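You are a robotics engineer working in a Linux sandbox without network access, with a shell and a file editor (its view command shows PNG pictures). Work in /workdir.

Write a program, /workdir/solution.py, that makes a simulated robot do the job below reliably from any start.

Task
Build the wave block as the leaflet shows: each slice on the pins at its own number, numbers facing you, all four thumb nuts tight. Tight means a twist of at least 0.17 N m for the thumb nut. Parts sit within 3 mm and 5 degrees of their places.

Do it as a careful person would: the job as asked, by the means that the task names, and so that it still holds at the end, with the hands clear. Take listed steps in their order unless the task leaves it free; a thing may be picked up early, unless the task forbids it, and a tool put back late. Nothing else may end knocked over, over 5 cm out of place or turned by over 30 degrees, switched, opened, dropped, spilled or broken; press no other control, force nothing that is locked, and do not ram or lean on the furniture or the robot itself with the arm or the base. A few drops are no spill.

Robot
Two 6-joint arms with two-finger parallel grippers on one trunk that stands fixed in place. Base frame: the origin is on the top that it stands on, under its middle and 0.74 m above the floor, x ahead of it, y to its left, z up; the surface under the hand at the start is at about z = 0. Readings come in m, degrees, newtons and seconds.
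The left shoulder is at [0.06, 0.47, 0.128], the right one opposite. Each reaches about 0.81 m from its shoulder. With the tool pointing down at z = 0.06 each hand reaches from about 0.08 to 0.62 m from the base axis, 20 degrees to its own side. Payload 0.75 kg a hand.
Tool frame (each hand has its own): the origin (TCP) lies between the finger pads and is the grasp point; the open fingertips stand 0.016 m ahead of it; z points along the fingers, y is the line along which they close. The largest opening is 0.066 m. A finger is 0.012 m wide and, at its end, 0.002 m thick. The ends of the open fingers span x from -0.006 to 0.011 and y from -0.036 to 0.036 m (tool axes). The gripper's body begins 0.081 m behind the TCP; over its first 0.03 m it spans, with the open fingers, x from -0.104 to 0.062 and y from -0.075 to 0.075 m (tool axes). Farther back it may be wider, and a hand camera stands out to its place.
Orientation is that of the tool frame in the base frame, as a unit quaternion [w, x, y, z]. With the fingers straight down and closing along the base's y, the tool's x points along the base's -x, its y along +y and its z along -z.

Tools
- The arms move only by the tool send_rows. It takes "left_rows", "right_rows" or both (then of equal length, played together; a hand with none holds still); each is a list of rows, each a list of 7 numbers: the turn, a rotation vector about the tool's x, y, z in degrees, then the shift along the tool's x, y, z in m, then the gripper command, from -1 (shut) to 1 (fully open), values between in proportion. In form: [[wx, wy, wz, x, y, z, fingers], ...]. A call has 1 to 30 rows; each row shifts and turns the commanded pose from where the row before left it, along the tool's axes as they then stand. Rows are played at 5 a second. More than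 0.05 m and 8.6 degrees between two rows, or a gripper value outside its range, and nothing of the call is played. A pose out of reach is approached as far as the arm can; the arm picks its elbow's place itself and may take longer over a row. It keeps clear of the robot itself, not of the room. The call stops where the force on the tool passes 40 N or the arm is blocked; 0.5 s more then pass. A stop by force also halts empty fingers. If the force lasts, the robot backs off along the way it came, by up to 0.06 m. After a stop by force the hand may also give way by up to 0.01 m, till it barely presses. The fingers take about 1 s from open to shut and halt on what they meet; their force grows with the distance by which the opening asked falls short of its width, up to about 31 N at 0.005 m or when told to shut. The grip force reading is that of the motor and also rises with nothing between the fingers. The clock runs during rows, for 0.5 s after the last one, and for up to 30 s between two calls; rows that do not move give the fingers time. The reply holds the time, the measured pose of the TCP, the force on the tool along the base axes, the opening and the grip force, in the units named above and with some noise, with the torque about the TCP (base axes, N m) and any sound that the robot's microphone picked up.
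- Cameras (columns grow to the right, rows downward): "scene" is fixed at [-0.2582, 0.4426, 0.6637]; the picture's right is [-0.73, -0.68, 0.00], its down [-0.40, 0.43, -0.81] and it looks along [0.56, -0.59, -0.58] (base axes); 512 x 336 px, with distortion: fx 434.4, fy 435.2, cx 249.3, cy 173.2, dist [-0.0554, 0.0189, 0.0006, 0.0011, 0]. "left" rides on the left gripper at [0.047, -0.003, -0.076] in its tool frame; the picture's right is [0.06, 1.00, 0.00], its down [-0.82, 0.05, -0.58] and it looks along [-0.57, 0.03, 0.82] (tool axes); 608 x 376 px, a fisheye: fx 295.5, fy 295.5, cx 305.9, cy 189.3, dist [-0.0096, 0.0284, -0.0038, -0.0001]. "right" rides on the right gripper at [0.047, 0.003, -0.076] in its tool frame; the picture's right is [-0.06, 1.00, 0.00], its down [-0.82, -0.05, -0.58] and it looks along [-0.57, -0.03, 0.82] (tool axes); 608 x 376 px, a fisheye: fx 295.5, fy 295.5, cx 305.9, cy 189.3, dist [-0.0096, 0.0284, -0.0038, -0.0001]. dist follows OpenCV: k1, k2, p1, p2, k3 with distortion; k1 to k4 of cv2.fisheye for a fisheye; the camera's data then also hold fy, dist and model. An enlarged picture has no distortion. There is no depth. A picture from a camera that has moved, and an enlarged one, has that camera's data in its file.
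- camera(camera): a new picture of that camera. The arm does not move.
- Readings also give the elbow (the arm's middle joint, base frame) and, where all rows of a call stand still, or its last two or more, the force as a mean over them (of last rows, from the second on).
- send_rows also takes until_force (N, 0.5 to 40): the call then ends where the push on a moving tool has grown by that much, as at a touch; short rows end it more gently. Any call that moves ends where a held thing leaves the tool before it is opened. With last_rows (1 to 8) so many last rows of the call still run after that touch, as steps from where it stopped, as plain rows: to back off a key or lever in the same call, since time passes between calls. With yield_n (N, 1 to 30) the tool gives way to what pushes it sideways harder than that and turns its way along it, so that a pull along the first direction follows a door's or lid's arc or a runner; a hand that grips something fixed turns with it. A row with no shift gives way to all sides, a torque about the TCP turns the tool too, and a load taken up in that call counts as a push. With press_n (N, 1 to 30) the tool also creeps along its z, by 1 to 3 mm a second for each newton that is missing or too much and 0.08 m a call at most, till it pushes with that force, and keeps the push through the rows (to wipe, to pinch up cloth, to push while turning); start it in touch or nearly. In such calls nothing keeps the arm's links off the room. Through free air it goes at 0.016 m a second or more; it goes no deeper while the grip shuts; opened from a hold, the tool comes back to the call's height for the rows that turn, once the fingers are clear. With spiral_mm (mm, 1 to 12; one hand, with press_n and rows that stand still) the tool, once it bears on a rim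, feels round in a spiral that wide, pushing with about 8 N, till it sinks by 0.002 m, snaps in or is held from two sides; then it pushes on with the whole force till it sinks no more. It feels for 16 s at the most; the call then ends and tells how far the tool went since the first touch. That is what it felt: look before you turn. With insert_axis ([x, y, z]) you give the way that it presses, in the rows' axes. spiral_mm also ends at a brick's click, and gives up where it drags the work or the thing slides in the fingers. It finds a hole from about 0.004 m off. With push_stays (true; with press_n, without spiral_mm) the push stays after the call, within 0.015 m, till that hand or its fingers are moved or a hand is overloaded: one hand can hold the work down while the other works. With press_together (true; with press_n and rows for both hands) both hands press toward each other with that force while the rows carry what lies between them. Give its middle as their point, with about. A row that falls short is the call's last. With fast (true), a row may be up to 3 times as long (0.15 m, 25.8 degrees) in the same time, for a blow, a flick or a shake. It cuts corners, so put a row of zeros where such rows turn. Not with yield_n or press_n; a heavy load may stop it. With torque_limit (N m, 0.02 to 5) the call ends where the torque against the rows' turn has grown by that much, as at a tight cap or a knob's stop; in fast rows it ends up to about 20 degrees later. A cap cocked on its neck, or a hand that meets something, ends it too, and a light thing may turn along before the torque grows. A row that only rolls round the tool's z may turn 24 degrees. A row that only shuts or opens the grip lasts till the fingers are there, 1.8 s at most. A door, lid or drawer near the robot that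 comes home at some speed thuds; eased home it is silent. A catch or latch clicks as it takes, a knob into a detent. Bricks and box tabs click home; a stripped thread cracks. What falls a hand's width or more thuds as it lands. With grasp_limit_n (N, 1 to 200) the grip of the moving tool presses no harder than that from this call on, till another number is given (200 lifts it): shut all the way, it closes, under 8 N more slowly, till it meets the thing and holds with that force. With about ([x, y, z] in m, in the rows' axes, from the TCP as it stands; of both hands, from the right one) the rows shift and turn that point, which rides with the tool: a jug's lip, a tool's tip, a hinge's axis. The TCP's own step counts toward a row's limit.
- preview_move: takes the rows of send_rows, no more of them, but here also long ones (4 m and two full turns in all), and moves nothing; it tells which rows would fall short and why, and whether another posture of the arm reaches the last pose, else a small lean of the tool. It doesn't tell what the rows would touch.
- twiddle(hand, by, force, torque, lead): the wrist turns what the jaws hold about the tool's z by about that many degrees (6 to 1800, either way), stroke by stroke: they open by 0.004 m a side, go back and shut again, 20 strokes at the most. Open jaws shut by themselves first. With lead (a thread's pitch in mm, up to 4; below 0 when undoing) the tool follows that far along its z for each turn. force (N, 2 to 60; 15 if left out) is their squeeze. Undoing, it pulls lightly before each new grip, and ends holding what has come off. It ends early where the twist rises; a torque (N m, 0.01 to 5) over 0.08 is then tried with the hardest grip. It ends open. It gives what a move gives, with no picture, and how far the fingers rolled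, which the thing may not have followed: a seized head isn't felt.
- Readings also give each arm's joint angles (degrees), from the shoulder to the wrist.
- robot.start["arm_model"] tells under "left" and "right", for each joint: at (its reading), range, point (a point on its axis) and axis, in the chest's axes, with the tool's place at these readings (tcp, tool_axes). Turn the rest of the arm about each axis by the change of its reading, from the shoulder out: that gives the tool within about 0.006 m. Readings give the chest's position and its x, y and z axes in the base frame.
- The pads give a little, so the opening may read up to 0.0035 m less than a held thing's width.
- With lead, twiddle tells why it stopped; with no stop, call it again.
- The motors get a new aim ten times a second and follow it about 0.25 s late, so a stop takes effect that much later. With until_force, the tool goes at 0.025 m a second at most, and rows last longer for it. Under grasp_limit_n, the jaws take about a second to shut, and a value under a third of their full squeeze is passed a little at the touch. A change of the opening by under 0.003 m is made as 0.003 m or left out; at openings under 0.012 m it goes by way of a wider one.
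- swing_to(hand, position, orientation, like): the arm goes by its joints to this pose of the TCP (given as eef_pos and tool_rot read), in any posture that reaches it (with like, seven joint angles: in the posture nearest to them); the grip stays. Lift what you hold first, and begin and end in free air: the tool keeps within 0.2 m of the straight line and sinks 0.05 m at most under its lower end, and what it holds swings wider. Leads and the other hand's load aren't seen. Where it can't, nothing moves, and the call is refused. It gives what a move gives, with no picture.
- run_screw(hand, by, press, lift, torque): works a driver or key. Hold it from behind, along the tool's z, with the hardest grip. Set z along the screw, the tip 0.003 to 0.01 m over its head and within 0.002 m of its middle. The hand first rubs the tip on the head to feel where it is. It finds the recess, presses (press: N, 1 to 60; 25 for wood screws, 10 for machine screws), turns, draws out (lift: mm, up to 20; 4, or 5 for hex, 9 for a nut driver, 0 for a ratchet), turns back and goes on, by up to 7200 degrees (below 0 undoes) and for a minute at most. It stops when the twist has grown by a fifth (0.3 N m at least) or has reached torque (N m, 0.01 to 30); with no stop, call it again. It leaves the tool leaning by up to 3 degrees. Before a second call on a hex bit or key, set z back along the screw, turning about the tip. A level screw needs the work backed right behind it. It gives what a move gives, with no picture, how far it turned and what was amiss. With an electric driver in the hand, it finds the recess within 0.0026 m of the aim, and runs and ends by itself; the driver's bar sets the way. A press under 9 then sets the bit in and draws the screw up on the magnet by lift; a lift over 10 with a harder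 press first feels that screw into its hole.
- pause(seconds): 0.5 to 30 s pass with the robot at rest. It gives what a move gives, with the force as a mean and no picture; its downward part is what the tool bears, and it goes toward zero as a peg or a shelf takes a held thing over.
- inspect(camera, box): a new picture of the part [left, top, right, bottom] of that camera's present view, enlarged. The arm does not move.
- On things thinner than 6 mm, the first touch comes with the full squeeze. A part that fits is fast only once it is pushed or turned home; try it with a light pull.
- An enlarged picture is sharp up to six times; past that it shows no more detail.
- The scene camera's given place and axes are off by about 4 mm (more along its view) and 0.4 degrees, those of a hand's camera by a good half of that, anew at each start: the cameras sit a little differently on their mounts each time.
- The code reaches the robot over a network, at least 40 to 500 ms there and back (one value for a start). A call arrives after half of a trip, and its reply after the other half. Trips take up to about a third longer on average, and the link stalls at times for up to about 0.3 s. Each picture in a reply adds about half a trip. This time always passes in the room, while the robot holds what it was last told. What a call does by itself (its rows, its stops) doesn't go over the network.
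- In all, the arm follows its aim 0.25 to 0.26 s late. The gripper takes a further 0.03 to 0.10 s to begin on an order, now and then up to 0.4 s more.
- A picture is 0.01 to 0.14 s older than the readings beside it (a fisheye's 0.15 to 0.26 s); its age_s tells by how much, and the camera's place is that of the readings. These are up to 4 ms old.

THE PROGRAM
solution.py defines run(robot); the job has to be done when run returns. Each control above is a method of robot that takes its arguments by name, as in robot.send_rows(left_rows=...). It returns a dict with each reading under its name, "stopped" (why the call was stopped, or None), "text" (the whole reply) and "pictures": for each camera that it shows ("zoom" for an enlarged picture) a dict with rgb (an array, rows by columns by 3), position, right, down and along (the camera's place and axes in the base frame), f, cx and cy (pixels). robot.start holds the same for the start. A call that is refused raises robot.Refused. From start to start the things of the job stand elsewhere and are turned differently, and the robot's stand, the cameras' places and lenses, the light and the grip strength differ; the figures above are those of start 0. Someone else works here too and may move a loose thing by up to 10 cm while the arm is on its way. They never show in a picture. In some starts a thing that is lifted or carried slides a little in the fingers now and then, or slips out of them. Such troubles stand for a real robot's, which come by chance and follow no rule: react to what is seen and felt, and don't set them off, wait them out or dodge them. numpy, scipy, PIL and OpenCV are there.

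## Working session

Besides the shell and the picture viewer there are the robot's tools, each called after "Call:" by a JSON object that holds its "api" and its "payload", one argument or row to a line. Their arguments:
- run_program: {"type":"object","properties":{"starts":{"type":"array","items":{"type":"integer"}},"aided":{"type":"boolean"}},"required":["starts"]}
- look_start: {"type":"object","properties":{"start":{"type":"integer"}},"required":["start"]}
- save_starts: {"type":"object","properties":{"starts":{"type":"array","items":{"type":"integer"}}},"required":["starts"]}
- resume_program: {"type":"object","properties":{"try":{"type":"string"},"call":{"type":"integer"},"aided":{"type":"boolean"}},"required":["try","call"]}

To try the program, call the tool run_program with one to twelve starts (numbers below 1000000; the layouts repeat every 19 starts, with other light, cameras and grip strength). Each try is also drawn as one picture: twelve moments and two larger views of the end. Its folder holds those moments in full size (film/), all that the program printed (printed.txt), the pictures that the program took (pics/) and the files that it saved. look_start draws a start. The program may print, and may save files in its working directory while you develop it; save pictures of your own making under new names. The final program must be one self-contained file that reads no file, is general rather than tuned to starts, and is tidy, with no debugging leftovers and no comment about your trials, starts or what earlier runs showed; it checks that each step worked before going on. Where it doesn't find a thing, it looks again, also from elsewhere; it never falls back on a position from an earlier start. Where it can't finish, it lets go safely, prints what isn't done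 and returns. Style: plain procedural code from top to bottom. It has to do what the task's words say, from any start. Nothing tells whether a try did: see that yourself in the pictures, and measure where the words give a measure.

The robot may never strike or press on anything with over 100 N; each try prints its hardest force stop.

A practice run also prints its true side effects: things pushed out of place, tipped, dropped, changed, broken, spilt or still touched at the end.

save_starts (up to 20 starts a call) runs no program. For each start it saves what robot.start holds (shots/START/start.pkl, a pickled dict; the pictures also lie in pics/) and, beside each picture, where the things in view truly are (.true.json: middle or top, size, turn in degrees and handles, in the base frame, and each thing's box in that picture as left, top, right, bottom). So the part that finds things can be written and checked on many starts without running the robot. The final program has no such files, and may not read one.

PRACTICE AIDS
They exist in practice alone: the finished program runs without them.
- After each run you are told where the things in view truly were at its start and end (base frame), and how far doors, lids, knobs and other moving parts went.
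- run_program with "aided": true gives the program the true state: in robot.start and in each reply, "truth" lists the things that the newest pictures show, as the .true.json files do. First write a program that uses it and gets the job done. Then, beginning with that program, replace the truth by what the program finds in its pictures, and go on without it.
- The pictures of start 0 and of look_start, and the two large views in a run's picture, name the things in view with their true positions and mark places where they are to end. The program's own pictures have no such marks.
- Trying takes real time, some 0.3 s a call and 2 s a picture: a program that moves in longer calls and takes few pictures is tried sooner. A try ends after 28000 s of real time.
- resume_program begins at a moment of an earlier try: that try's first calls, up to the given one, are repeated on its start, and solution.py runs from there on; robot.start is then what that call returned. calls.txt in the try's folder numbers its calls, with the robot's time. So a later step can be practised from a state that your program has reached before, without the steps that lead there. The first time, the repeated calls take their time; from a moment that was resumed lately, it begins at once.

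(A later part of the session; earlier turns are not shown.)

```bash
cd /workdir && cat src/00_head.py src/05_constants.py src/40_arm.py
```

```text
import math

import cv2
import numpy as np
from scipy.optimize import least_squares, linear_sum_assignment
from scipy.spatial import ConvexHull
from scipy.spatial.transform import Rotation

# The kit (m).
WAVE = np.array([64.3, 72.8, 77.0, 75.8, 70.5, 63.2, 56.9, 54.8, 58.1, 66.0, 76.1, 85.3, 90.6]) / 1000
SLICE_HALF_THICKNESS, SLICE_HALF_FOOT, SLICE_HALF_BODY = 0.009, 0.039, 0.022
FOOT_HEIGHT = 0.0147
SLICE_HOLE_RADIUS, STUD_HOLE_RADIUS = 0.0034, 0.0036
SPACER_HALF_WIDTH, SPACER_HALF_LENGTH = 0.0109, 0.0409
BAR_HALF_WIDTH, BAR_HALF_LENGTH = 0.007, 0.163
NUT_HEIGHT, NUT_RADIUS, NUT_FACE_RADIUS, NUT_HOLE_RADIUS = 0.016, 0.012, 0.011, 0.0033
NUT_COLLAR, NUT_COLLAR_RADIUS = 0.006, 0.0075
PLATE_HEIGHT, PLATE_HALF_LENGTH, PLATE_FRONT, PLATE_BACK = 0.0138, 0.1836, -0.0619, 0.0487
STRIP_HALF_LENGTH, STRIP_FRONT, STRIP_BACK = 0.120, -0.059, -0.043
PIN_PITCH, ROW_HALF_SPACING, STUD_X = 0.019, 0.0305, 0.150
PIN_HEIGHT, STUD_HEIGHT = 0.0119, 0.038
PIN_PROFILE = [(0.00295, 0.0), (0.00295, 0.0102), (0.00175, PIN_HEIGHT)]
STUD_PROFILE = [(0.003, 0.0), (0.003, 0.037), (0.002, STUD_HEIGHT)]
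LEAFLET_HALF_WIDTH, LEAFLET_TOP, LEAFLET_DEPTH = 0.211, (0.125, 0.272), 0.16
KIT = {"slice": 12, "spacer": 2, "bar": 2, "nut": 4}

# How high over its seat each kind of part meets its pins or studs (m).
ENTRY = {"slice": PIN_HEIGHT, "spacer": STUD_HEIGHT, "bar": STUD_HEIGHT - FOOT_HEIGHT,
         "nut": STUD_HEIGHT - 2 * FOOT_HEIGHT}

# The ways in which a part may lie: the direction of its own that points up, the way that it is tipped into from there,
# and the point at which the pads take it for that, with its width there (m).
UPRIGHT = ((0, 0, 1), 0, None, None)
LIES = {"slice": [UPRIGHT, ((1, 0, 0), 0, (0.002, 0, 0.036), 2 * SLICE_HALF_BODY)],
        "spacer": [UPRIGHT, ((0, 1, 0), 0, (0, 0.022, 0.0105), 2 * SPACER_HALF_WIDTH),
                   ((1, 0, 0), 1, (0.001, 0.022, FOOT_HEIGHT / 2), FOOT_HEIGHT)],
        "bar": [UPRIGHT],
        "nut": [UPRIGHT, ((1, 0, 0), 0, (0, 0, 0.0105), 2 * NUT_RADIUS),
                ((0, 0, -1), 1, (0, 0, 0.0055), 2 * NUT_RADIUS), ((0.8, 0, 0.6), 0, (0, 0, 0.0105), 2 * NUT_RADIUS)]}

# The printed figures as strokes (mm), and how warm the white, grey and blue slices look beside the table.
FIGURES = {
    "0": [[(0, 5.5), (2.3, 4), (3.1, 0), (2.3, -4), (0, -5.5), (-2.3, -4), (-3.1, 0), (-2.3, 4), (0, 5.5)]],
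    "1": [[(-3, 3.3), (0.3, 5.4), (0.3, -5.4)], [(-3.1, -5.4), (3.4, -5.4)]],
    "2": [[(-3, 3), (-2, 5), (0, 5.5), (2.2, 4.8), (3, 3), (2, 0.6), (-1.5, -2.4), (-3.2, -5.4), (3.5, -5.4)]],
    "3": [[(-3, 3.4), (-1.8, 5.1), (0, 5.5), (2.3, 4.7), (2.8, 2.8), (1.6, 0.7), (-0.7, 0.1), (1.6, -0.3),
           (3.2, -2.6), (2.3, -4.8), (0, -5.5), (-2.2, -4.8), (-3.3, -3)]],
    "4": [[(2, -5.6), (2, 5.4), (1, 5.4), (-3.8, -2.6), (4, -2.6)]],
    "5": [[(3, 5.4), (-2.5, 5.4), (-2.9, 0), (0, 1.2), (2.4, 0.3), (3.3, -2), (2.3, -4.7), (0, -5.5),
           (-2.2, -4.8), (-3.2, -3.2)]],
    "6": [[(2.8, 4), (1.5, 5.3), (0, 5.5), (-2.2, 4), (-3.1, 0), (-2.3, -4.2), (0, -5.5), (2.3, -4.6), (3.2, -2),
           (2.3, 0.4), (0.2, 1.2), (-2.8, -0.5)]],
    "7": [[(-3.4, 5.4), (3.2, 5.4), (0.2, 0), (-1, -5.6)]],
    "8": [[(0, 0.3), (-2.3, 1.3), (-2.8, 3.2), (-1.8, 5.1), (1.8, 5.1), (2.8, 3.2), (2.3, 1.3), (0, 0.3), (-2.6, -0.8),
           (-3.2, -2.8), (-2, -5.1), (2, -5.1), (3.2, -2.8), (2.6, -0.8), (0, 0.3)]],
    "9": [[(-2.8, -4), (-1.5, -5.3), (0, -5.5), (2.2, -4), (3.1, 0), (2.3, 4.2), (0, 5.5), (-2.3, 4.6), (-3.2, 2),
           (-2.3, -0.4), (-0.2, -1.2), (2.8, 0.5)]],
}
SLICE_WARMTH = {1: 0.33, 2: 0.09, 0: -0.28}

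# The hand (m, tool frame; a finger's y counts outward from its pad).
HANDS = ("left", "right")
FULL_GAP = 0.066
FINGER_EDGES = np.array([[8.35, 0.47, 18.46], [-1.6, 0.09, 17.5], [16.2, 18.0, -21.2], [-20.5, 5.3, -34.2]]) / 1000
FINGER_SECTIONS = np.array([[-2.5, 9, 0, 2.5, 18], [-10, 13, 1.8, 11, -2], [-17, 18, 3.7, 18.5, -21],
                            [-27, 31, 6.5, 26, -46], [-27, 31, 7.5, 26, -56], [-22, 24, 8, 26, -68]]) / 1000
HAND_BOXES = np.array([[-22, 24, -75, 75, -94, -68], [20, 62, -16, 16, -98, -72],
                       [-104, -25, -26, 26, -138, -90], [-32, 32, -32, 32, -230, -90]]) / 1000
PAD = np.array([0.003, 0.0, 0.012])
CAMERA_PLACE = np.array([0.047, 0.0, -0.076])

# The arm (m and degrees), with the joints of both arms counted the same way round.
UPPER_ARM, FOREARM, WRIST_TO_TCP, STRAIGHT_ELBOW = np.array([0.05955, 0.0, 0.3]), 0.3, 0.2, 12.0
JOINT_LOW = np.array([-120.0, -95.0, 16.0, -95.0, 14.0, -170.0])
JOINT_HIGH = np.array([120.0, 66.0, 166.0, 95.0, 122.0, 170.0])
JOINT_FRICTION = np.array([0.16, 0.4, 0.4, 0.16, 0.17, 0.16])
FRICTION_PER_LEVER, SAG_PER_LEVER = np.array([0, 1.9, 0, 0, 0, 0]), np.array([0, 3.9, 1.0, 0, 0, 0])
TRUNK_PROFILE = [(0.062, 0.0), (0.062, 0.8)]
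BASE_PROFILES = [(0.095, 0.0), (0.117, 0.045), (0.117, 0.092)], [(0.074, 0.0), (0.074, 0.18)]
ROW_SHIFT, ROW_TURN, ROWS_PER_CALL = 0.048, 8.4, 30
DOWN = np.diag([-1.0, 1.0, -1.0])

# Still rows before a picture: it is older than its readings, and a stretched arm takes a while to come to rest.
CALM_ROWS = 3

# An upward or downward force reading of this size (N) is more than the joints' friction.
BEYOND_FRICTION = 10.5

# The top on which the work lies (m).
WORK_AREA, MAP_CELL, CLUTTER_CELL = (0.02, 0.74, -0.62, 0.46), 0.002, 0.004
HOME, TRAVEL_ROOM, TRAVEL_HEIGHT = np.array([0.26, 0.0, 0.27]), 0.016, 0.105

# How far a hand may draw back along its fingers before it rises (m).
BACKS = (0.0, 0.03, 0.06)

# Points of the table that each hand looks at first (m), with the camera's yaw and lean (degrees).
SURVEY = {
    "right": [(0.27, -0.17, 0, 10), (0.23, -0.1, 20, 0), (0.3, -0.04, 90, 0), (0.28, -0.16, 90, 15),
              (0.3, -0.28, 100, 10), (0.17, -0.25, 75, 10), (0.4, -0.15, 0, 5), (0.52, -0.13, 10, -20),
              (0.55, -0.42, 0, -15), (0.44, -0.45, 0, 5), (0.33, -0.44, 0, 10), (0.25, -0.47, 0, 22),
              (0.35, -0.53, -90, 5), (0.35, -0.41, -90, 10), (0.33, -0.27, -80, 25)],
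    "left": [(0.28, -0.09, -35, -12), (0.22, 0.02, -5, 5), (0.28, -0.13, -90, -20), (0.29, 0.0, -90, 0),
             (0.15, 0.08, -60, 10), (0.33, 0.1, -100, 10), (0.38, 0.22, -90, 10), (0.3, 0.16, 0, 12),
             (0.42, 0.12, 0, 5), (0.54, 0.15, 0, -18), (0.38, 0.34, -20, 10), (0.36, 0.1, 60, 25)],
}

# How far each finger stands off a part before it is taken and after it is seated (m), and what a regrasp costs.
PICK_SLACK, TIGHT_SLACK, SEAT_SLACK, REGRASP_COST = 0.007, 0.004, 0.003, 3.0

# The share of a thing's edges that a picture has to show for it to count as seen, and under which it is gone.
SEEN, GONE = 0.42, 0.25

# Turning a nut: the TCP's height over the bar and the fingers' opening (m), and the strokes to choose from (degrees).
NUT_TOOL_HEIGHT, NUT_GAP, STROKES = 0.023, 0.031, (135, 90, 45)

# For the last, hard twist the nut's axis lies this far along the tool's x, in the middle of the pads (m).
NUT_ON_PADS = 0.0025

# A nut that comes to a stop before it has been turned this far (degrees) hasn't run down its thread.
LEAST_TURN = 1080

# Twists as they are read, with the wrist's friction (N m): a nut that has come down, is tight, and needs no more.
SNUG, TIGHT, FIRM = 0.14, 0.21, 0.30

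# ---------------------------------------------------------------- the arms

def pointing(yaw, lean=0.0, side=0.0):
    """Tool axes: straight down with the camera looking along yaw, then leant back and to the side."""
    return turn("z", yaw) @ turn("y", lean) @ turn("x", side) @ DOWN


def arm_points(arm, joints):
    """Elbow, wrist and the tool's pose for these joint angles."""
    rotation = turn("z", joints[0]) @ turn("y", joints[1])
    elbow = arm["shoulder"] + rotation @ UPPER_ARM
    rotation = rotation @ turn("y", joints[2])
    wrist = elbow + rotation[:, 2] * FOREARM
    rotation = rotation @ turn("z", joints[3]) @ turn("y", joints[4]) @ turn("z", joints[5])
    return elbow, wrist, frame(wrist + rotation[:, 2] * WRIST_TO_TCP, rotation)


def solve_joints(arm, pose):
    """Joint angles with the elbow up that put the tool there, or as near as the arm's length lets it."""
    x, y, z = pose[:3, 3] - pose[:3, 2] * WRIST_TO_TCP - arm["shoulder"]
    upper, crook = math.hypot(UPPER_ARM[0], UPPER_ARM[2]), math.atan2(UPPER_ARM[0], UPPER_ARM[2])
    span = min(max(math.sqrt(x * x + y * y + z * z), 0.02), upper + FOREARM - 1e-6)
    swing = math.degrees(math.atan2(y, x))
    rise = math.acos((upper ** 2 + span ** 2 - FOREARM ** 2) / (2 * upper * span))
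    shoulder = math.degrees(math.atan2(math.hypot(x, y), z) - rise - crook)
    elbow = math.degrees(math.acos((span ** 2 - upper ** 2 - FOREARM ** 2) / (2 * upper * FOREARM)) + crook)
    rest = (turn("z", swing) @ turn("y", shoulder + elbow)).T @ pose[:3, :3]
    wrist = math.atan2(rest[1, 2], rest[0, 2]), math.acos(min(1.0, rest[2, 2])), math.atan2(rest[2, 1], -rest[2, 0])
    return np.array([swing, shoulder, elbow, *np.degrees(wrist)])


def tool_at(arm, joints):
    """Where the fingers truly are at these joint readings."""
    return arm_points(arm, joints + arm["offsets"])[2] @ arm["tweak"]


def joints_for(arm, pose, margin=0.0):
    """The joint readings at which the fingers truly are at this pose, or None out of reach."""
    true = solve_joints(arm, pose @ inverse(arm["tweak"]))
    joints = true - arm["offsets"]
    within = np.all(joints > JOINT_LOW + margin) and np.all(joints < JOINT_HIGH - margin)
    return joints if within and true[2] > STRAIGHT_ELBOW else None


def take_readings(job, reply):
    for hand, arm in job["arms"].items():
        w, x, y, z = reply[hand + "_tool_rot"]
        arm["read"] = frame(reply[hand + "_eef_pos"], Rotation.from_quat([x, y, z, w]).as_matrix())
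        arm["joints"] = solve_joints(arm, arm["read"])
        arm["pose"] = tool_at(arm, arm["joints"])
        arm["gap"] = reply[hand + "_finger_gap"]
        arm["force"], arm["torque"] = np.array(reply[hand + "_wrist_force"]), np.array(reply[hand + "_torque"])
        if arm["held"]:
            arm["held"]["pose"] = arm["pose"] @ arm["hold"]


def new_arm(start, hand):
    chest = frame(start["chest position"], np.array(start["chest axes"]).T)
    return {"hand": hand, "shoulder": carry(chest, start["arm_model"][hand]["point"][1]),
            "offsets": np.zeros(6), "tweak": np.eye(4), "mount": np.eye(4), "mount support": 0.0, "bias": np.zeros(6),
            "heading": np.zeros(6), "aim known": True, "grip": 1.0, "held": None, "hold": None, "grasp": None,
            "sightings": [], "failures": []}


def aim_for(arm, joints):
    """The aim that brings the joints here: it leads them against their weight and the friction they meet."""
    elbow, wrist, tool = arm_points(arm, joints)
    upper, fore, hand = np.diff([arm["shoulder"], elbow, wrist, tool[:3, 3]], axis=0) @ turn("z", joints[0])[:, 0]
    levers = np.array([0, upper + 0.7 * fore + 0.15 * hand, fore + 0.2 * hand, 0, 0, 0])
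    lead = arm["heading"] * (JOINT_FRICTION + FRICTION_PER_LEVER * np.abs(levers)) - SAG_PER_LEVER * levers
    return arm_points(arm, joints + lead + arm["bias"])[2]


def rows_between(start, end, grip, count):
    step = step_of(inverse(start) @ end) / count
    return [[*map(float, np.degrees(step[3:])), *map(float, rotation_of(step[3:] * index).T @ step[:3]), float(grip)]
            for index in range(count)]


def aims_along(arm, path):
    aims = []
    for before, joints in zip([arm["joints"]] + path, path):
        arm["heading"] = np.clip((joints - before) / 0.1, -1, 1)
        aims.append(aim_for(arm, joints))
    return aims


def take_reply(job, reply, hands):
    """Keep a move's readings; returns why it stopped, or None."""
    take_readings(job, reply)
    for hand in hands:
        if reply["stopped"]:
            lose_aim(job["arms"][hand])
        elif hand + " hand out of reach" in reply["text"]:
            note('short', reply['text'][reply['text'].find(hand + " hand out of reach"):][:200].replace('\n',' '))
            job["arms"][hand]["aim known"] = False
    return reply["stopped"]


def play(job, paths, still=0, free=True, **options):
    """Lead each hand that has a path through its joint angles; returns why it stopped, or None."""
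    arms = [job["arms"][hand] for hand in paths]
    rows = {arm["hand"]: [] for arm in arms}
    for aims in zip(*(aims_along(arm, paths[arm["hand"]]) for arm in arms)):
        sizes = [apart(arm["aim"], aim) for arm, aim in zip(arms, aims)]
        count = max(int(max(shift / ROW_SHIFT, angle / ROW_TURN)) + 1 for shift, angle in sizes)
        for arm, aim in zip(arms, aims):
            rows[arm["hand"]] += rows_between(arm["aim"], aim, arm["grip"], count)
            arm["aim"] = aim
    for arm in arms:
        rows[arm["hand"]] += [[0.0] * 6 + [float(arm["grip"])]] * still
    for first in range(0, len(rows[arms[0]["hand"]]), ROWS_PER_CALL):
        batch = {hand + "_rows": part[first:first + ROWS_PER_CALL] for hand, part in rows.items()}
        stop = take_reply(job, job["robot"].send_rows(**batch, **options), paths)
        if stop:
            return stop
    for arm in arms if free else ():
        miss = paths[arm["hand"]][-1] - arm["joints"]
        if arm["aim known"] and np.abs(miss).max() < 3.0:
            arm["bias"] = np.clip(arm["bias"] + 0.5 * np.clip(miss, -1.0, 1.0), -3.0, 3.0)
        else:
            arm.update({"aim": aim_for(arm, arm["joints"]), "aim known": True})
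    return None


def lose_aim(arm):
    """After a stop or a call that has led the hand by itself, its aim is only roughly known till its next free move."""
    arm.update({"heading": np.zeros(6), "aim known": False})
    arm["aim"] = aim_for(arm, arm["joints"])


def joint_line(arm, start, end, shift=0.04, angle=7.0):
    """Evenly spaced joint angles after start and up to end, about one row apart."""
    poses = [arm_points(arm, start + (end - start) * share)[2] for share in np.linspace(0, 1, 7)]
    sizes = np.array([apart(first, second) for first, second in zip(poses, poses[1:])])
    count = int(6 * (sizes / [shift, angle]).max()) + 1
    return [start + (end - start) * (index + 1) / count for index in range(count)]


def blend(start, end, share):
    step = step_of(inverse(start) @ end)
    return start @ pose_of(step * share)


def straight_line(arm, end, count):
    """Joint angles along a straight way of the tool to this pose, or None if the arm can't follow it."""
    path = [joints_for(arm, blend(arm["pose"], end, (index + 1) / count), -3.0) for index in range(count)]
    if any(joints is None for joints in path) or np.abs(np.diff([arm["joints"]] + path, axis=0)).max() > 60:
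        return None
    return path


def glide(job, goals, pace=0.012, **options):
    """Move the hands straight to their goals, by about pace (m) a row; returns why they stopped, or None."""
    arms = [job["arms"][hand] for hand in goals]
    sizes = [apart(arm["pose"], goals[arm["hand"]]) for arm in arms]
    count = max(int(max(shift / pace, angle / 5.0)) + 1 for shift, angle in sizes)
    paths = {arm["hand"]: straight_line(arm, goals[arm["hand"]], count) for arm in arms}
    if any(path is None for path in paths.values()):
        return "out of reach"
    return play(job, paths, **options)


def settle(job, goals, shift=0.0006, angle=0.4, tries=4):
    """Nudge the hands till they are at their goals or one bears on something; returns whether they are there."""
    pairs = [(job["arms"][hand], goal) for hand, goal in goals.items()]
    for attempt in range(tries + 1):
        sizes = [apart(arm["pose"], goal) for arm, goal in pairs]
        note('   settle', attempt, *[(job["arms"][hand]["pose"][:3,3]-goal[:3,3])*1000 for hand, goal in goals.items()], sizes[0][1])
        if all(size[0] < shift and size[1] < angle for size in sizes):
            return True
        bearing = any(arm["force"][2] > BEYOND_FRICTION and arm["pose"][2, 3] > goal[2, 3] for arm, goal in pairs)
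        if attempt == tries or bearing or glide(job, goals, still=1):
            return False


def grip_for(gap):
    return float(np.clip(2 * gap / FULL_GAP - 1, -1, 1))


def set_gap(job, hands, gap):
    """Open or shut the fingers where they are; a gap of 0 grips with the whole force."""
    for hand in hands:
        job["arms"][hand]["grip"] = grip_for(gap)
    take_reply(job, job["robot"].send_rows(**{hand + "_rows": [[0.0] * 6 + [grip_for(gap)]] for hand in hands}), hands)


def roll(job, hand, degrees, gap, pace, x=0.0, **options):
    """Set the fingers, then roll the tool by pace degrees a row about its z, or about a line this far along its x.

    Returns why it stopped, or None.
    """
    arm = job["arms"][hand]
    arm["grip"], count = grip_for(gap), int(abs(degrees) / pace - 1e-6) + 1
    step = upright(x, 0, 0, degrees / count) @ frame((-x, 0, 0))
    arm["aim"] = arm["aim"] @ np.linalg.matrix_power(step, count)
    row = [0.0, 0.0, float(degrees / count), *map(float, step[:3, 3]), arm["grip"]]
    rows = [[0.0] * 6 + [arm["grip"]]] + [row] * count
    return take_reply(job, job["robot"].send_rows(**{hand + "_rows": rows}, **options), [hand])
```

```bash
cd /workdir && cat src/75_handle.py src/85_recover.py
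```

```text
# ---------------------------------------------------------------- taking and setting down

def lookout(job, arm, tool):
    """A clear pose behind a grasp from which the camera sees what the fingers will meet, or None."""
    skin, bodies = hand_skin(job, FULL_GAP), bodies_of(resting(job))
    for back in (0.03, 0.0, 0.06):
        for height in np.arange(max(0.04 - back, 0.0), 0.2, 0.01):
            path = way_up(arm, tool, tool[2, 3] - back * tool[2, 2] + height, back)
            if path and clearances(job, [tool_at(arm, path[-1])], skin, bodies)[0][0] > TRAVEL_ROOM + 0.001:
                return tool_at(arm, path[-1])
    return None


def refit(job, view, part):
    """Fit a loose part anew; returns how well the view bears it out, or None if it shows too little of it."""
    blockers = bodies_of(job["parts"] + job["fixtures"], part)
    guess = slid_to_ends(job, [view], part, at_rest(part), blockers)
    whole = len(visible_edges(dict(view, clear=np.ones_like(view["clear"])), part["shape"], guess, ())[0])
    fit = fit_nearby(view, part["shape"], guess, level_spread(guess, 4, 3), blockers, (9, 6, 4, 2.5, 1.5, 1.5))
    note('  refit', name_of(part), (fit['pose'][:3,3]-at_rest(part)[:3,3])*1000, yaw_of(inverse(guess)@fit['pose']), fit['support'], fit['count'], whole)
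    if fit["count"] < max(25, (0.2 if part["kind"] == "bar" else 0.35) * whole):
        return None
    if fit["support"] > SEEN:
        part["pose"] = fit["pose"]
    return fit["support"]


def is_misread(job, view, part):
    """Whether this view shows another number on a slice, or shows it the other way round."""
    scores = number_scores(job, view, part["pose"], bodies_of(resting(job), part))
    note('  number', part['number'], scores[part['number'] - 1, 0], 'best', int(scores.argmax()) // 2 + 1, int(scores.argmax()) % 2, np.sort(scores.ravel())[-2:])
    return scores.max() > max(0.6, scores[part["number"] - 1, 0] + 0.15)


def observe(job, hand, focus):
    """Look at a part and the loose ones around it; returns whether it is there as it was thought to be."""
    view = look(job, hand)
    clear_clutter(job, [view])
    for part in loose_parts(job):
        if part is not focus and apart(part["pose"], focus["pose"])[0] < 0.12:
            support = refit(job, view, part)
            part["doubtful"] |= support is not None and support < 0.6 * GONE
    support = refit(job, view, focus)
    focus["doubtful"] = support is None or support <= SEEN
    if focus["number"] and not focus["doubtful"] and is_misread(job, view, focus):
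        focus["doubtful"] = focus["misread"] = True
    return not focus["doubtful"]


def reach_for(job, part, grasps, slack):
    """Bring the open fingers round a part, looking on the way; returns its pose as each hand sees it, or None."""
    arms, seen = job["arms"], {}
    for hand, grasp in grasps.items():
        arms[hand]["grip"] = grip_for(opening_for(grasp, slack) + 0.02)
        above = lookout(job, arms[hand], part["pose"] @ grasp["pose"])
        if above is None or travel(job, hand, above) or not observe(job, hand, part):
            return None
        seen[hand], skin = part["pose"], hand_skin(job, opening_for(grasp, slack))
        if clearances(job, [part["pose"] @ grasp["pose"]], skin, bodies_of(resting(job), part))[0][0] < 0:
            note('no room any more')
            return None
    for hand, grasp in grasps.items():
        arms[hand]["grip"], part["pose"] = grip_for(opening_for(grasp, slack)), seen[hand]
        if travel(job, hand, raised(seen[hand] @ grasp["pose"], 0.0025), careful=True):
            return None
        support = refit(job, look(job, hand), part)
        part["doubtful"] = support is not None and support < GONE
        if part["doubtful"] or apart(seen[hand] @ grasp["pose"], part["pose"] @ grasp["pose"])[0] > 0.008:
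            return None
        seen[hand] = part["pose"]
    tools = {hand: seen[hand] @ grasp["pose"] for hand, grasp in grasps.items()}
    settle(job, tools, 0.0015, 0.7, 3)
    return seen if all(apart(arms[hand]["pose"], tool)[0] < 0.005 for hand, tool in tools.items()) else None


def is_holding(arm):
    return arm["grasp"]["width"] - 0.006 < arm["gap"] < arm["grasp"]["width"] + 0.002


def pick(job, part, grasps, slack):
    """Take the part with each hand that has a grasp; returns whether all of them hold it."""
    make_way_for(job, next(iter(grasps)))
    seen = reach_for(job, part, {hand: approach_of(grasp) for hand, grasp in grasps.items()}, slack)
    if not seen:
        return False
    set_gap(job, grasps, 0.0)
    for hand, grasp in grasps.items():
        slip = step_of(inverse(job["arms"][hand]["pose"]) @ seen[hand] @ grasp["pose"])
        hold = pose_of(slip * [1, 0, 1, 0, 1, 0]) @ inverse(grasp["pose"])
        job["arms"][hand].update(held=part, grasp=grasp, hold=hold)
        note('gripped', name_of(part), hand, job['arms'][hand]['gap']*1000, grasp['width']*1000, slip/spread(1,1))
    if not all(is_holding(job["arms"][hand]) for hand in grasps):
        let_go(job, grasps, slack)
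        part["doubtful"] = True
    return not part["doubtful"]


def let_go(job, hands, slack):
    """Stop pressing, and open the fingers by slack."""
    arms = [job["arms"][hand] for hand in hands]
    if any(arm["force"][2] > 1.5 * BEYOND_FRICTION for arm in arms):
        play(job, {arm["hand"]: [arm["joints"]] for arm in arms}, free=False)
        note('  eased', *[arm['force'] for arm in arms])
    for arm in arms:
        arm["held"] = None
    set_gap(job, hands, opening_for(arms[0]["grasp"], slack))


def held_pose(arm):
    return arm["pose"] @ arm["hold"]


def check_hold(job, hand, view):
    """Fit the held part in a view of its hand, as it may have slid between the pads; returns whether it was seen."""
    arm, blockers = job["arms"][hand], bodies_of(resting(job))
    hold = inverse(view["tool"]) @ slid_to_ends(job, [view], arm["held"], view["tool"] @ arm["hold"], blockers)
    pads, closing = carry(inverse(hold), PAD), np.abs(hold[1, :3])
    shape, sigma = shape_about(arm["held"]["shape"], pads), spread(3.0 - 1.5 * closing, 0.7 + 2.3 * closing)
    slides = [(x, z, angle) for z in (0, 0.007, 0.013) for x in (0, -0.005, 0.005) for angle in (0, -7, 7)]
    best = {"support": 0.0}
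    for x, z, angle in slides:
        slid = frame(PAD + [x, 0, z], turn("y", angle)) @ frame(-PAD) @ hold @ frame(pads)
        fit = fit_pose([view], shape, view["tool"] @ slid, sigma, blockers, (10, 8, 6, 4, 2.5, 1.5, 1.5))
        if fit["support"] > best["support"] + 0.04:
            best = fit
        if best["support"] > 0.6:
            break
    note('  hold', *([step_of(inverse(view['tool'] @ arm['hold'] @ frame(pads)) @ best['pose'])/spread(1,1), best['support'], best['count'], (x, z, angle)] if 'pose' in best else ['unseen']))
    if best["support"] < SEEN:
        return False
    arm["hold"] = inverse(view["tool"]) @ best["pose"] @ frame(-pads)
    arm["held"]["pose"] = held_pose(arm)
    return True


def carry_to(job, hands, goal, careful):
    """Take what one hand or both hold to a pose, over whatever is in the way; returns why not, or None."""
    arms = [job["arms"][hand] for hand in hands]
    if len(arms) == 1:
        return travel(job, arms[0]["hand"], goal @ inverse(arms[0]["hold"]), careful)
    start = blend(held_pose(arms[0]), held_pose(arms[1]), 0.5)
    way = bar_way(job, arms[0]["held"], start, goal, bodies_of(resting(job)))
    paths = {arm["hand"]: [joints_for(arm, pose @ inverse(start) @ arm["pose"], -3.0) for pose in way or ()]
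             for arm in arms}
    if not way or any(joints is None for path in paths.values() for joints in path):
        return "no clear way"
    return play(job, paths, still=CALM_ROWS)


def lead(job, goals, height, pace=0.006, **options):
    """Take what the hands hold straight to this height over its goal as each hand knows it."""
    return glide(job, {hand: raised(goal, height) @ inverse(job["arms"][hand]["hold"]) for hand, goal in goals.items()},
                 pace, **options)


def height_over(arm, goal):
    """How high the held part is over its goal, at the place where this hand grips it."""
    return arm["pose"][2, 3] - (goal @ inverse(arm["hold"]))[2, 3]


def put_down(job, hands, spot):
    """Set what the hands hold on the table; returns whether it got there."""
    part, goals = job["arms"][hands[0]]["held"], {}
    if carry_to(job, hands, raised(spot, 0.018), False):
        return False
    for hand in hands:
        check_hold(job, hand, look(job, hand))
        tips = carry(spot @ inverse(job["arms"][hand]["hold"]), hand_skin(job, job["arms"][hand]["gap"]))[:, 2].min()
        goals[hand] = raised(spot, max(0.0, 0.004 - tips))
    if lead(job, goals, 0.007, still=1) or lead(job, goals, -0.002, 0.004, free=False):
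        return False
    note('put', name_of(part), (part['pose'][:3,3]-spot[:3,3])*1000, job['arms'][hands[0]]['force'])
    let_go(job, hands, PICK_SLACK)
    part["pose"], part["rest"] = lying_like(part["pose"], spot), spot
    return True


def slide(job, hands, spot):
    """Slide what the hands hold over the table to a spot; returns whether it got there."""
    part = job["arms"][hands[0]]["held"]
    stop = lead(job, dict.fromkeys(hands, spot), 0.0, 0.005, free=False)
    let_go(job, hands, TIGHT_SLACK)
    part["pose"] = at_rest(part)
    return not stop


# ---------------------------------------------------------------- seating

def work_shape(job):
    """The plate with the slices, spacers and bars that sit on it, as one shape."""
    shape = dict(job["shapes"]["plate"])
    for part in job["parts"]:
        if part["place"] is not None and part["kind"] != "nut":
            own, place = part["shape"], part["place"]
            shape["points"] = np.vstack([shape["points"], carry(place, own["points"][::2])])
            shape["tangents"] = np.vstack([shape["tangents"], own["tangents"][::2] @ place[:3, :3].T])
            shape["solids"] = shape["solids"] + [solid_of(carry(place, solid["corners"])) for solid in own["solids"]]
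    return shape


def local_plate(job, view):
    """The plate's pose as this view shows it, which takes out the arm's errors at this place."""
    blockers = bodies_of([part for part in job["parts"] if part["place"] is None or part["kind"] == "nut"])
    fit = fit_nearby(view, work_shape(job), job["plate"], spread((3, 3, 1.5), 0.3), blockers, (8, 6, 4, 2.5, 1.5, 1.5))
    note('  plate', step_of(inverse(job['plate'])@fit['pose'])/spread(1,1), fit['support'], fit['count'])
    return fit["pose"] if fit["support"] > 0.4 else job["plate"]


def meet_pins(job, hands, place):
    """Sight the held part and its place, and lower it till it bears on its pins or has entered them.

    Returns the pose at which it will sit as each hand sees it, or None if the hands were stopped.
    """
    goals, entry = {}, ENTRY[job["arms"][hands[0]]["held"]["kind"]]
    for hand in hands:
        view = look(job, hand)
        check_hold(job, hand, view)
        goals[hand] = local_plate(job, view) @ place
    for height in (0.007, 0.003):
        if lead(job, goals, entry + height, still=1):
            return None
        note('  off', *[step_of(inverse(goals[h] @ inverse(job['arms'][h]['hold']) @ frame(PAD)) @ job['arms'][h]['pose'] @ frame(PAD))/spread(1,1) for h in hands])
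    stop = lead(job, goals, entry - 0.0055, 0.003, free=False)
    note('  enter', *[(1000 * (height_over(job['arms'][h], goals[h]) - entry), *job['arms'][h]['force']) for h in hands])
    return None if stop else goals


def feel_down(job, hand, force, width):
    """Press down and feel round in a spiral this wide (m) till what the hand holds sinks onto its pins."""
    arm, robot = job["arms"][hand], job["robot"]
    down = [float(value) for value in -arm["aim"][2, :3]]
    reply = robot.send_rows(**{hand + "_rows": [[0.0] * 6 + [arm["grip"]]] * 3}, press_n=force,
                            spiral_mm=1000 * width, insert_axis=down)
    note('  spiral', reply['t'], reply['text'][reply['text'].find('tool went'):][:75].replace('\n',' '))
    if not reply["stopped"]:
        # A spiral that has run out leaves the hand pushing sideways; a stop at a touch takes that push away.
        row = [0.0] * 3 + [0.002 * value for value in down] + [arm["grip"]]
        reply = robot.send_rows(**{hand + "_rows": [row] * 3}, until_force=0.5)
    take_readings(job, reply)
    lose_aim(arm)


def lower_onto(job, hands, place):
    """Lower the held slice, spacer or bar onto its pins or studs; returns whether it is seen to be down."""
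    arms, goals = [job["arms"][hand] for hand in hands], meet_pins(job, hands, place)
    if not goals:
        return False
    entered = ENTRY[arms[0]["held"]["kind"]] - 0.0025
    for arm in arms:
        if height_over(arm, goals[arm["hand"]]) > entered:
            feel_down(job, arm["hand"], *((8, 0.004) if len(arms) == 1 else (6, 0.003)))
    if not all(height_over(arm, goals[arm["hand"]]) < entered and is_holding(arm) for arm in arms):
        return False
    below = {arm["hand"]: raised(held_pose(arm), -height_over(arm, goals[arm["hand"]])) for arm in arms}
    lead(job, below, -0.003, 0.005, free=False)
    note('  down', *[(1000 * height_over(job['arms'][h], goals[h]), *job['arms'][h]['force']) for h in hands])
    for hand in hands:
        check_hold(job, hand, look(job, hand))
    return all(height_over(arm, goals[arm["hand"]]) < 0.005 and is_holding(arm) for arm in arms)


def lift_off(job, hands, place):
    """Raise the held part straight off its pins for another go; returns whether the hands still have it."""
    arms = [job["arms"][hand] for hand in hands]
    if not all(is_holding(arm) for arm in arms):
        return False
    height = (job["plate"] @ place)[2, 3] + ENTRY[arms[0]["held"]["kind"]] + 0.012
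    stop = lead(job, {arm["hand"]: raised(held_pose(arm), -held_pose(arm)[2, 3]) for arm in arms}, height, still=1)
    return not stop and all(is_holding(arm) and held_pose(arm)[2, 3] > height - 0.007 for arm in arms)


def is_seated(job, view, part, place, slack=0.0035):
    """Whether the view shows the part on its place; a view from above tells its height only within slack (m)."""
    goal = local_plate(job, view) @ place
    fit = fit_pose([view], part["shape"], goal, spread(2, 2), bodies_of(job["parts"] + job["fixtures"], part))
    note('  seated', name_of(part), step_of(inverse(goal) @ fit['pose'])/spread(1,1), fit['support'], fit['count'])
    shift = fit["pose"][:3, 3] - goal[:3, 3]
    return (fit["count"] >= 20 and fit["support"] > 0.4 and np.linalg.norm(shift[:2]) < 0.003
            and abs(shift[2]) < slack and apart(goal, fit["pose"])[1] < 4)


def seat(job, hands, place):
    """Put the held slice, spacer or bar on its place in the plate's frame; returns whether it sits there."""
    part = job["arms"][hands[0]]["held"]
    if carry_to(job, hands, over_seat(job, part, job["plate"] @ place), True):
        return False
    for _ in range(4):
        if lower_onto(job, hands, place):
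            break
        if not lift_off(job, hands, place):
            return False
    else:
        return False
    let_go(job, hands, SEAT_SLACK)
    part["pose"], part["place"] = job["plate"] @ place, place
    for hand in hands:
        rise(job, hand, 0.06)
    if not all(is_seated(job, look(job, hand), part, place) for hand in hands):
        part["place"] = None
    return part["place"] is not None


# ---------------------------------------------------------------- looking again

def viewpoints_for(job, point):
    """Up to four hands and clear poses that show a point on the table, from sides that differ."""
    target, bodies, skin, options = np.append(point[:2], 0.01), bodies_of(resting(job)), hand_skin(job, FULL_GAP), []
    for hand, arm in job["arms"].items():
        x, y, _ = target - arm["shoulder"]
        for yaw in math.degrees(math.atan2(y, x)) + np.arange(-90, 91, 30):
            for lean in (30, 15, 0, -15, -30, -45):
                tool = viewpoint(target, yaw, lean, 0.28)
                joints, eye = joints_for(arm, tool, 4.0), camera_at(arm, tool)["pose"][:3, 3]
                if (joints is not None and joints[2] > 30 and clearances(job, [tool], skin, bodies)[0][0] > TRAVEL_ROOM
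                        and not hidden(target[None], eye, bodies_of(job["fixtures"][1:]) + job["room"])[0]):
                    cost = 0.3 * np.linalg.norm((eye - target)[:2]) + 0.15 * math.hypot(x, y)
                    options.append((hand, tool, np.append(eye, 0.04 * tool[:2, 0]), cost))
    chosen = []
    for _ in range(min(4, len(options))):
        gains = [min([0.13] + [np.linalg.norm(eye - other[2]) for other in chosen]) - cost for *_, eye, cost in options]
        chosen.append(options[np.argmax(gains)])
    return sorted((option[:2] for option in chosen), key=lambda option: option[0])


def look_around(job, point):
    """Views of a place on the table from several sides."""
    views = []
    for hand, tool in viewpoints_for(job, point):
        make_way_for(job, hand)
        job["arms"][hand]["grip"] = 1.0
        if not travel(job, hand, tool):
            views.append(look(job, hand))
    return views


def find_over_place(job, views, part):
    """Seek a part at the place that it was bound for, seated or aslant on pins or studs; returns whether it is there."""
    goal = None if part["bound for"] is None else job["plate"] @ part["bound for"]
    if goal is None or np.linalg.norm((goal - part["pose"])[:2, 3]) > 0.04:
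        return False
    blockers, skin = bodies_of(job["parts"] + job["fixtures"], part), part["shape"]["skin"]
    tilts = np.degrees(np.array([0, -0.006, 0.006, -0.012, 0.012]) / np.abs(skin[:, 1]).max())
    guesses = [raised(levelled(part["pose"]), height) @ frame(rotation=turn("x", tilt))
               for height in np.arange(PLATE_HEIGHT, 0.056, 0.007) for tilt in tilts]
    fits = [fit_in_views(job, views, part, guess, blockers, spread(4, 4)) for guess in guesses]
    pose, support, _ = max(fits, key=lambda fit: fit[1])
    note('  below', name_of(part), support, step_of(inverse(job['plate']) @ pose)/spread(1,1))
    if support < 0.55:
        return False
    part.update(pose=pose, rest=pose, doubtful=False, misread=False)
    if np.linalg.norm(carry(pose, skin) - carry(goal, skin), axis=1).max() < 0.005:
        part.update(pose=goal, place=part["bound for"])
    return True


def search_again(job, point, views):
    """Check the parts that were around a point against new views, and find the ones that are missing."""
    for part in loose_parts(job):
        if np.linalg.norm(part["pose"][:2, 3] - point[:2]) < 0.15 and not find_over_place(job, views, part):
            others = [other for other in job["parts"] if other is not part and not other["doubtful"]]
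            blockers, sigma = bodies_of(others + job["fixtures"]), level_spread(part["pose"], 3, 3)
            pose, support, fits = fit_in_views(job, views, part, at_rest(part), blockers, sigma)
            note('  again', name_of(part), support, len(fits), (pose[:3,3]-part['pose'][:3,3])*1000)
            if support > 0.6 and not part["misread"]:
                part["pose"], part["doubtful"] = pose, False
            elif part["doubtful"] or len(fits) > 1 and support < GONE:
                forget(job, part)
    for reach, far in ((0.16, False), (0.3, True)):
        if any(lacking(job["parts"], kind) for kind in KIT):
            area = (point[0] - reach, point[0] + reach, point[1] - reach, point[1] + reach)
            found = search(job, masked(job, views, bodies_of(job["parts"])), area, job["parts"], True)
            note('search_again', point[:2], far, len(views), [(name_of(p), p['lie'], p['pose'][:2,3].round(3).tolist(), round(p['support'],2)) for p in found])
            job["parts"] += [dict(part, doubtful=far, misread=far) for part in found]
    clear_clutter(job, views)
    checkpoint(job, 'again')


def find_missing(job, kinds, near):
    """Look closely at unexplained things, and then all over the table, till no part of these kinds is missing."""
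    _, _, sizes, middles = cv2.connectedComponentsWithStats(np.uint8(job["standing"] > 0))
    patches = [middle[::-1] * CLUTTER_CELL + (WORK_AREA[0], WORK_AREA[2])
               for size, middle in zip(sizes[1:, cv2.CC_STAT_AREA], middles[1:]) if size < 600]
    places = [np.array([x, y]) for x in (0.1, 0.28, 0.46) for y in (-0.46, -0.28, -0.1, 0.08, 0.26)]
    patches, places = (sorted(points, key=lambda point: np.linalg.norm(point - near)) for points in (patches, places))
    note('missing', {k: lacking(job['parts'], k) for k in kinds}, np.array(patches))
    for point in patches[:4] + places:
        if not any(lacking(job["parts"], kind) for kind in kinds):
            return
        search_again(job, point, look_around(job, point))
        clear_doubts(job)


def clear_doubts(job):
    """Look again at each loose part that may not be where or what it is thought to be."""
    for _ in range(8):
        points = [part["pose"][:2, 3] for part in loose_parts(job) if part["doubtful"]]
        if points:
            search_again(job, points[0], look_around(job, points[0]))
```

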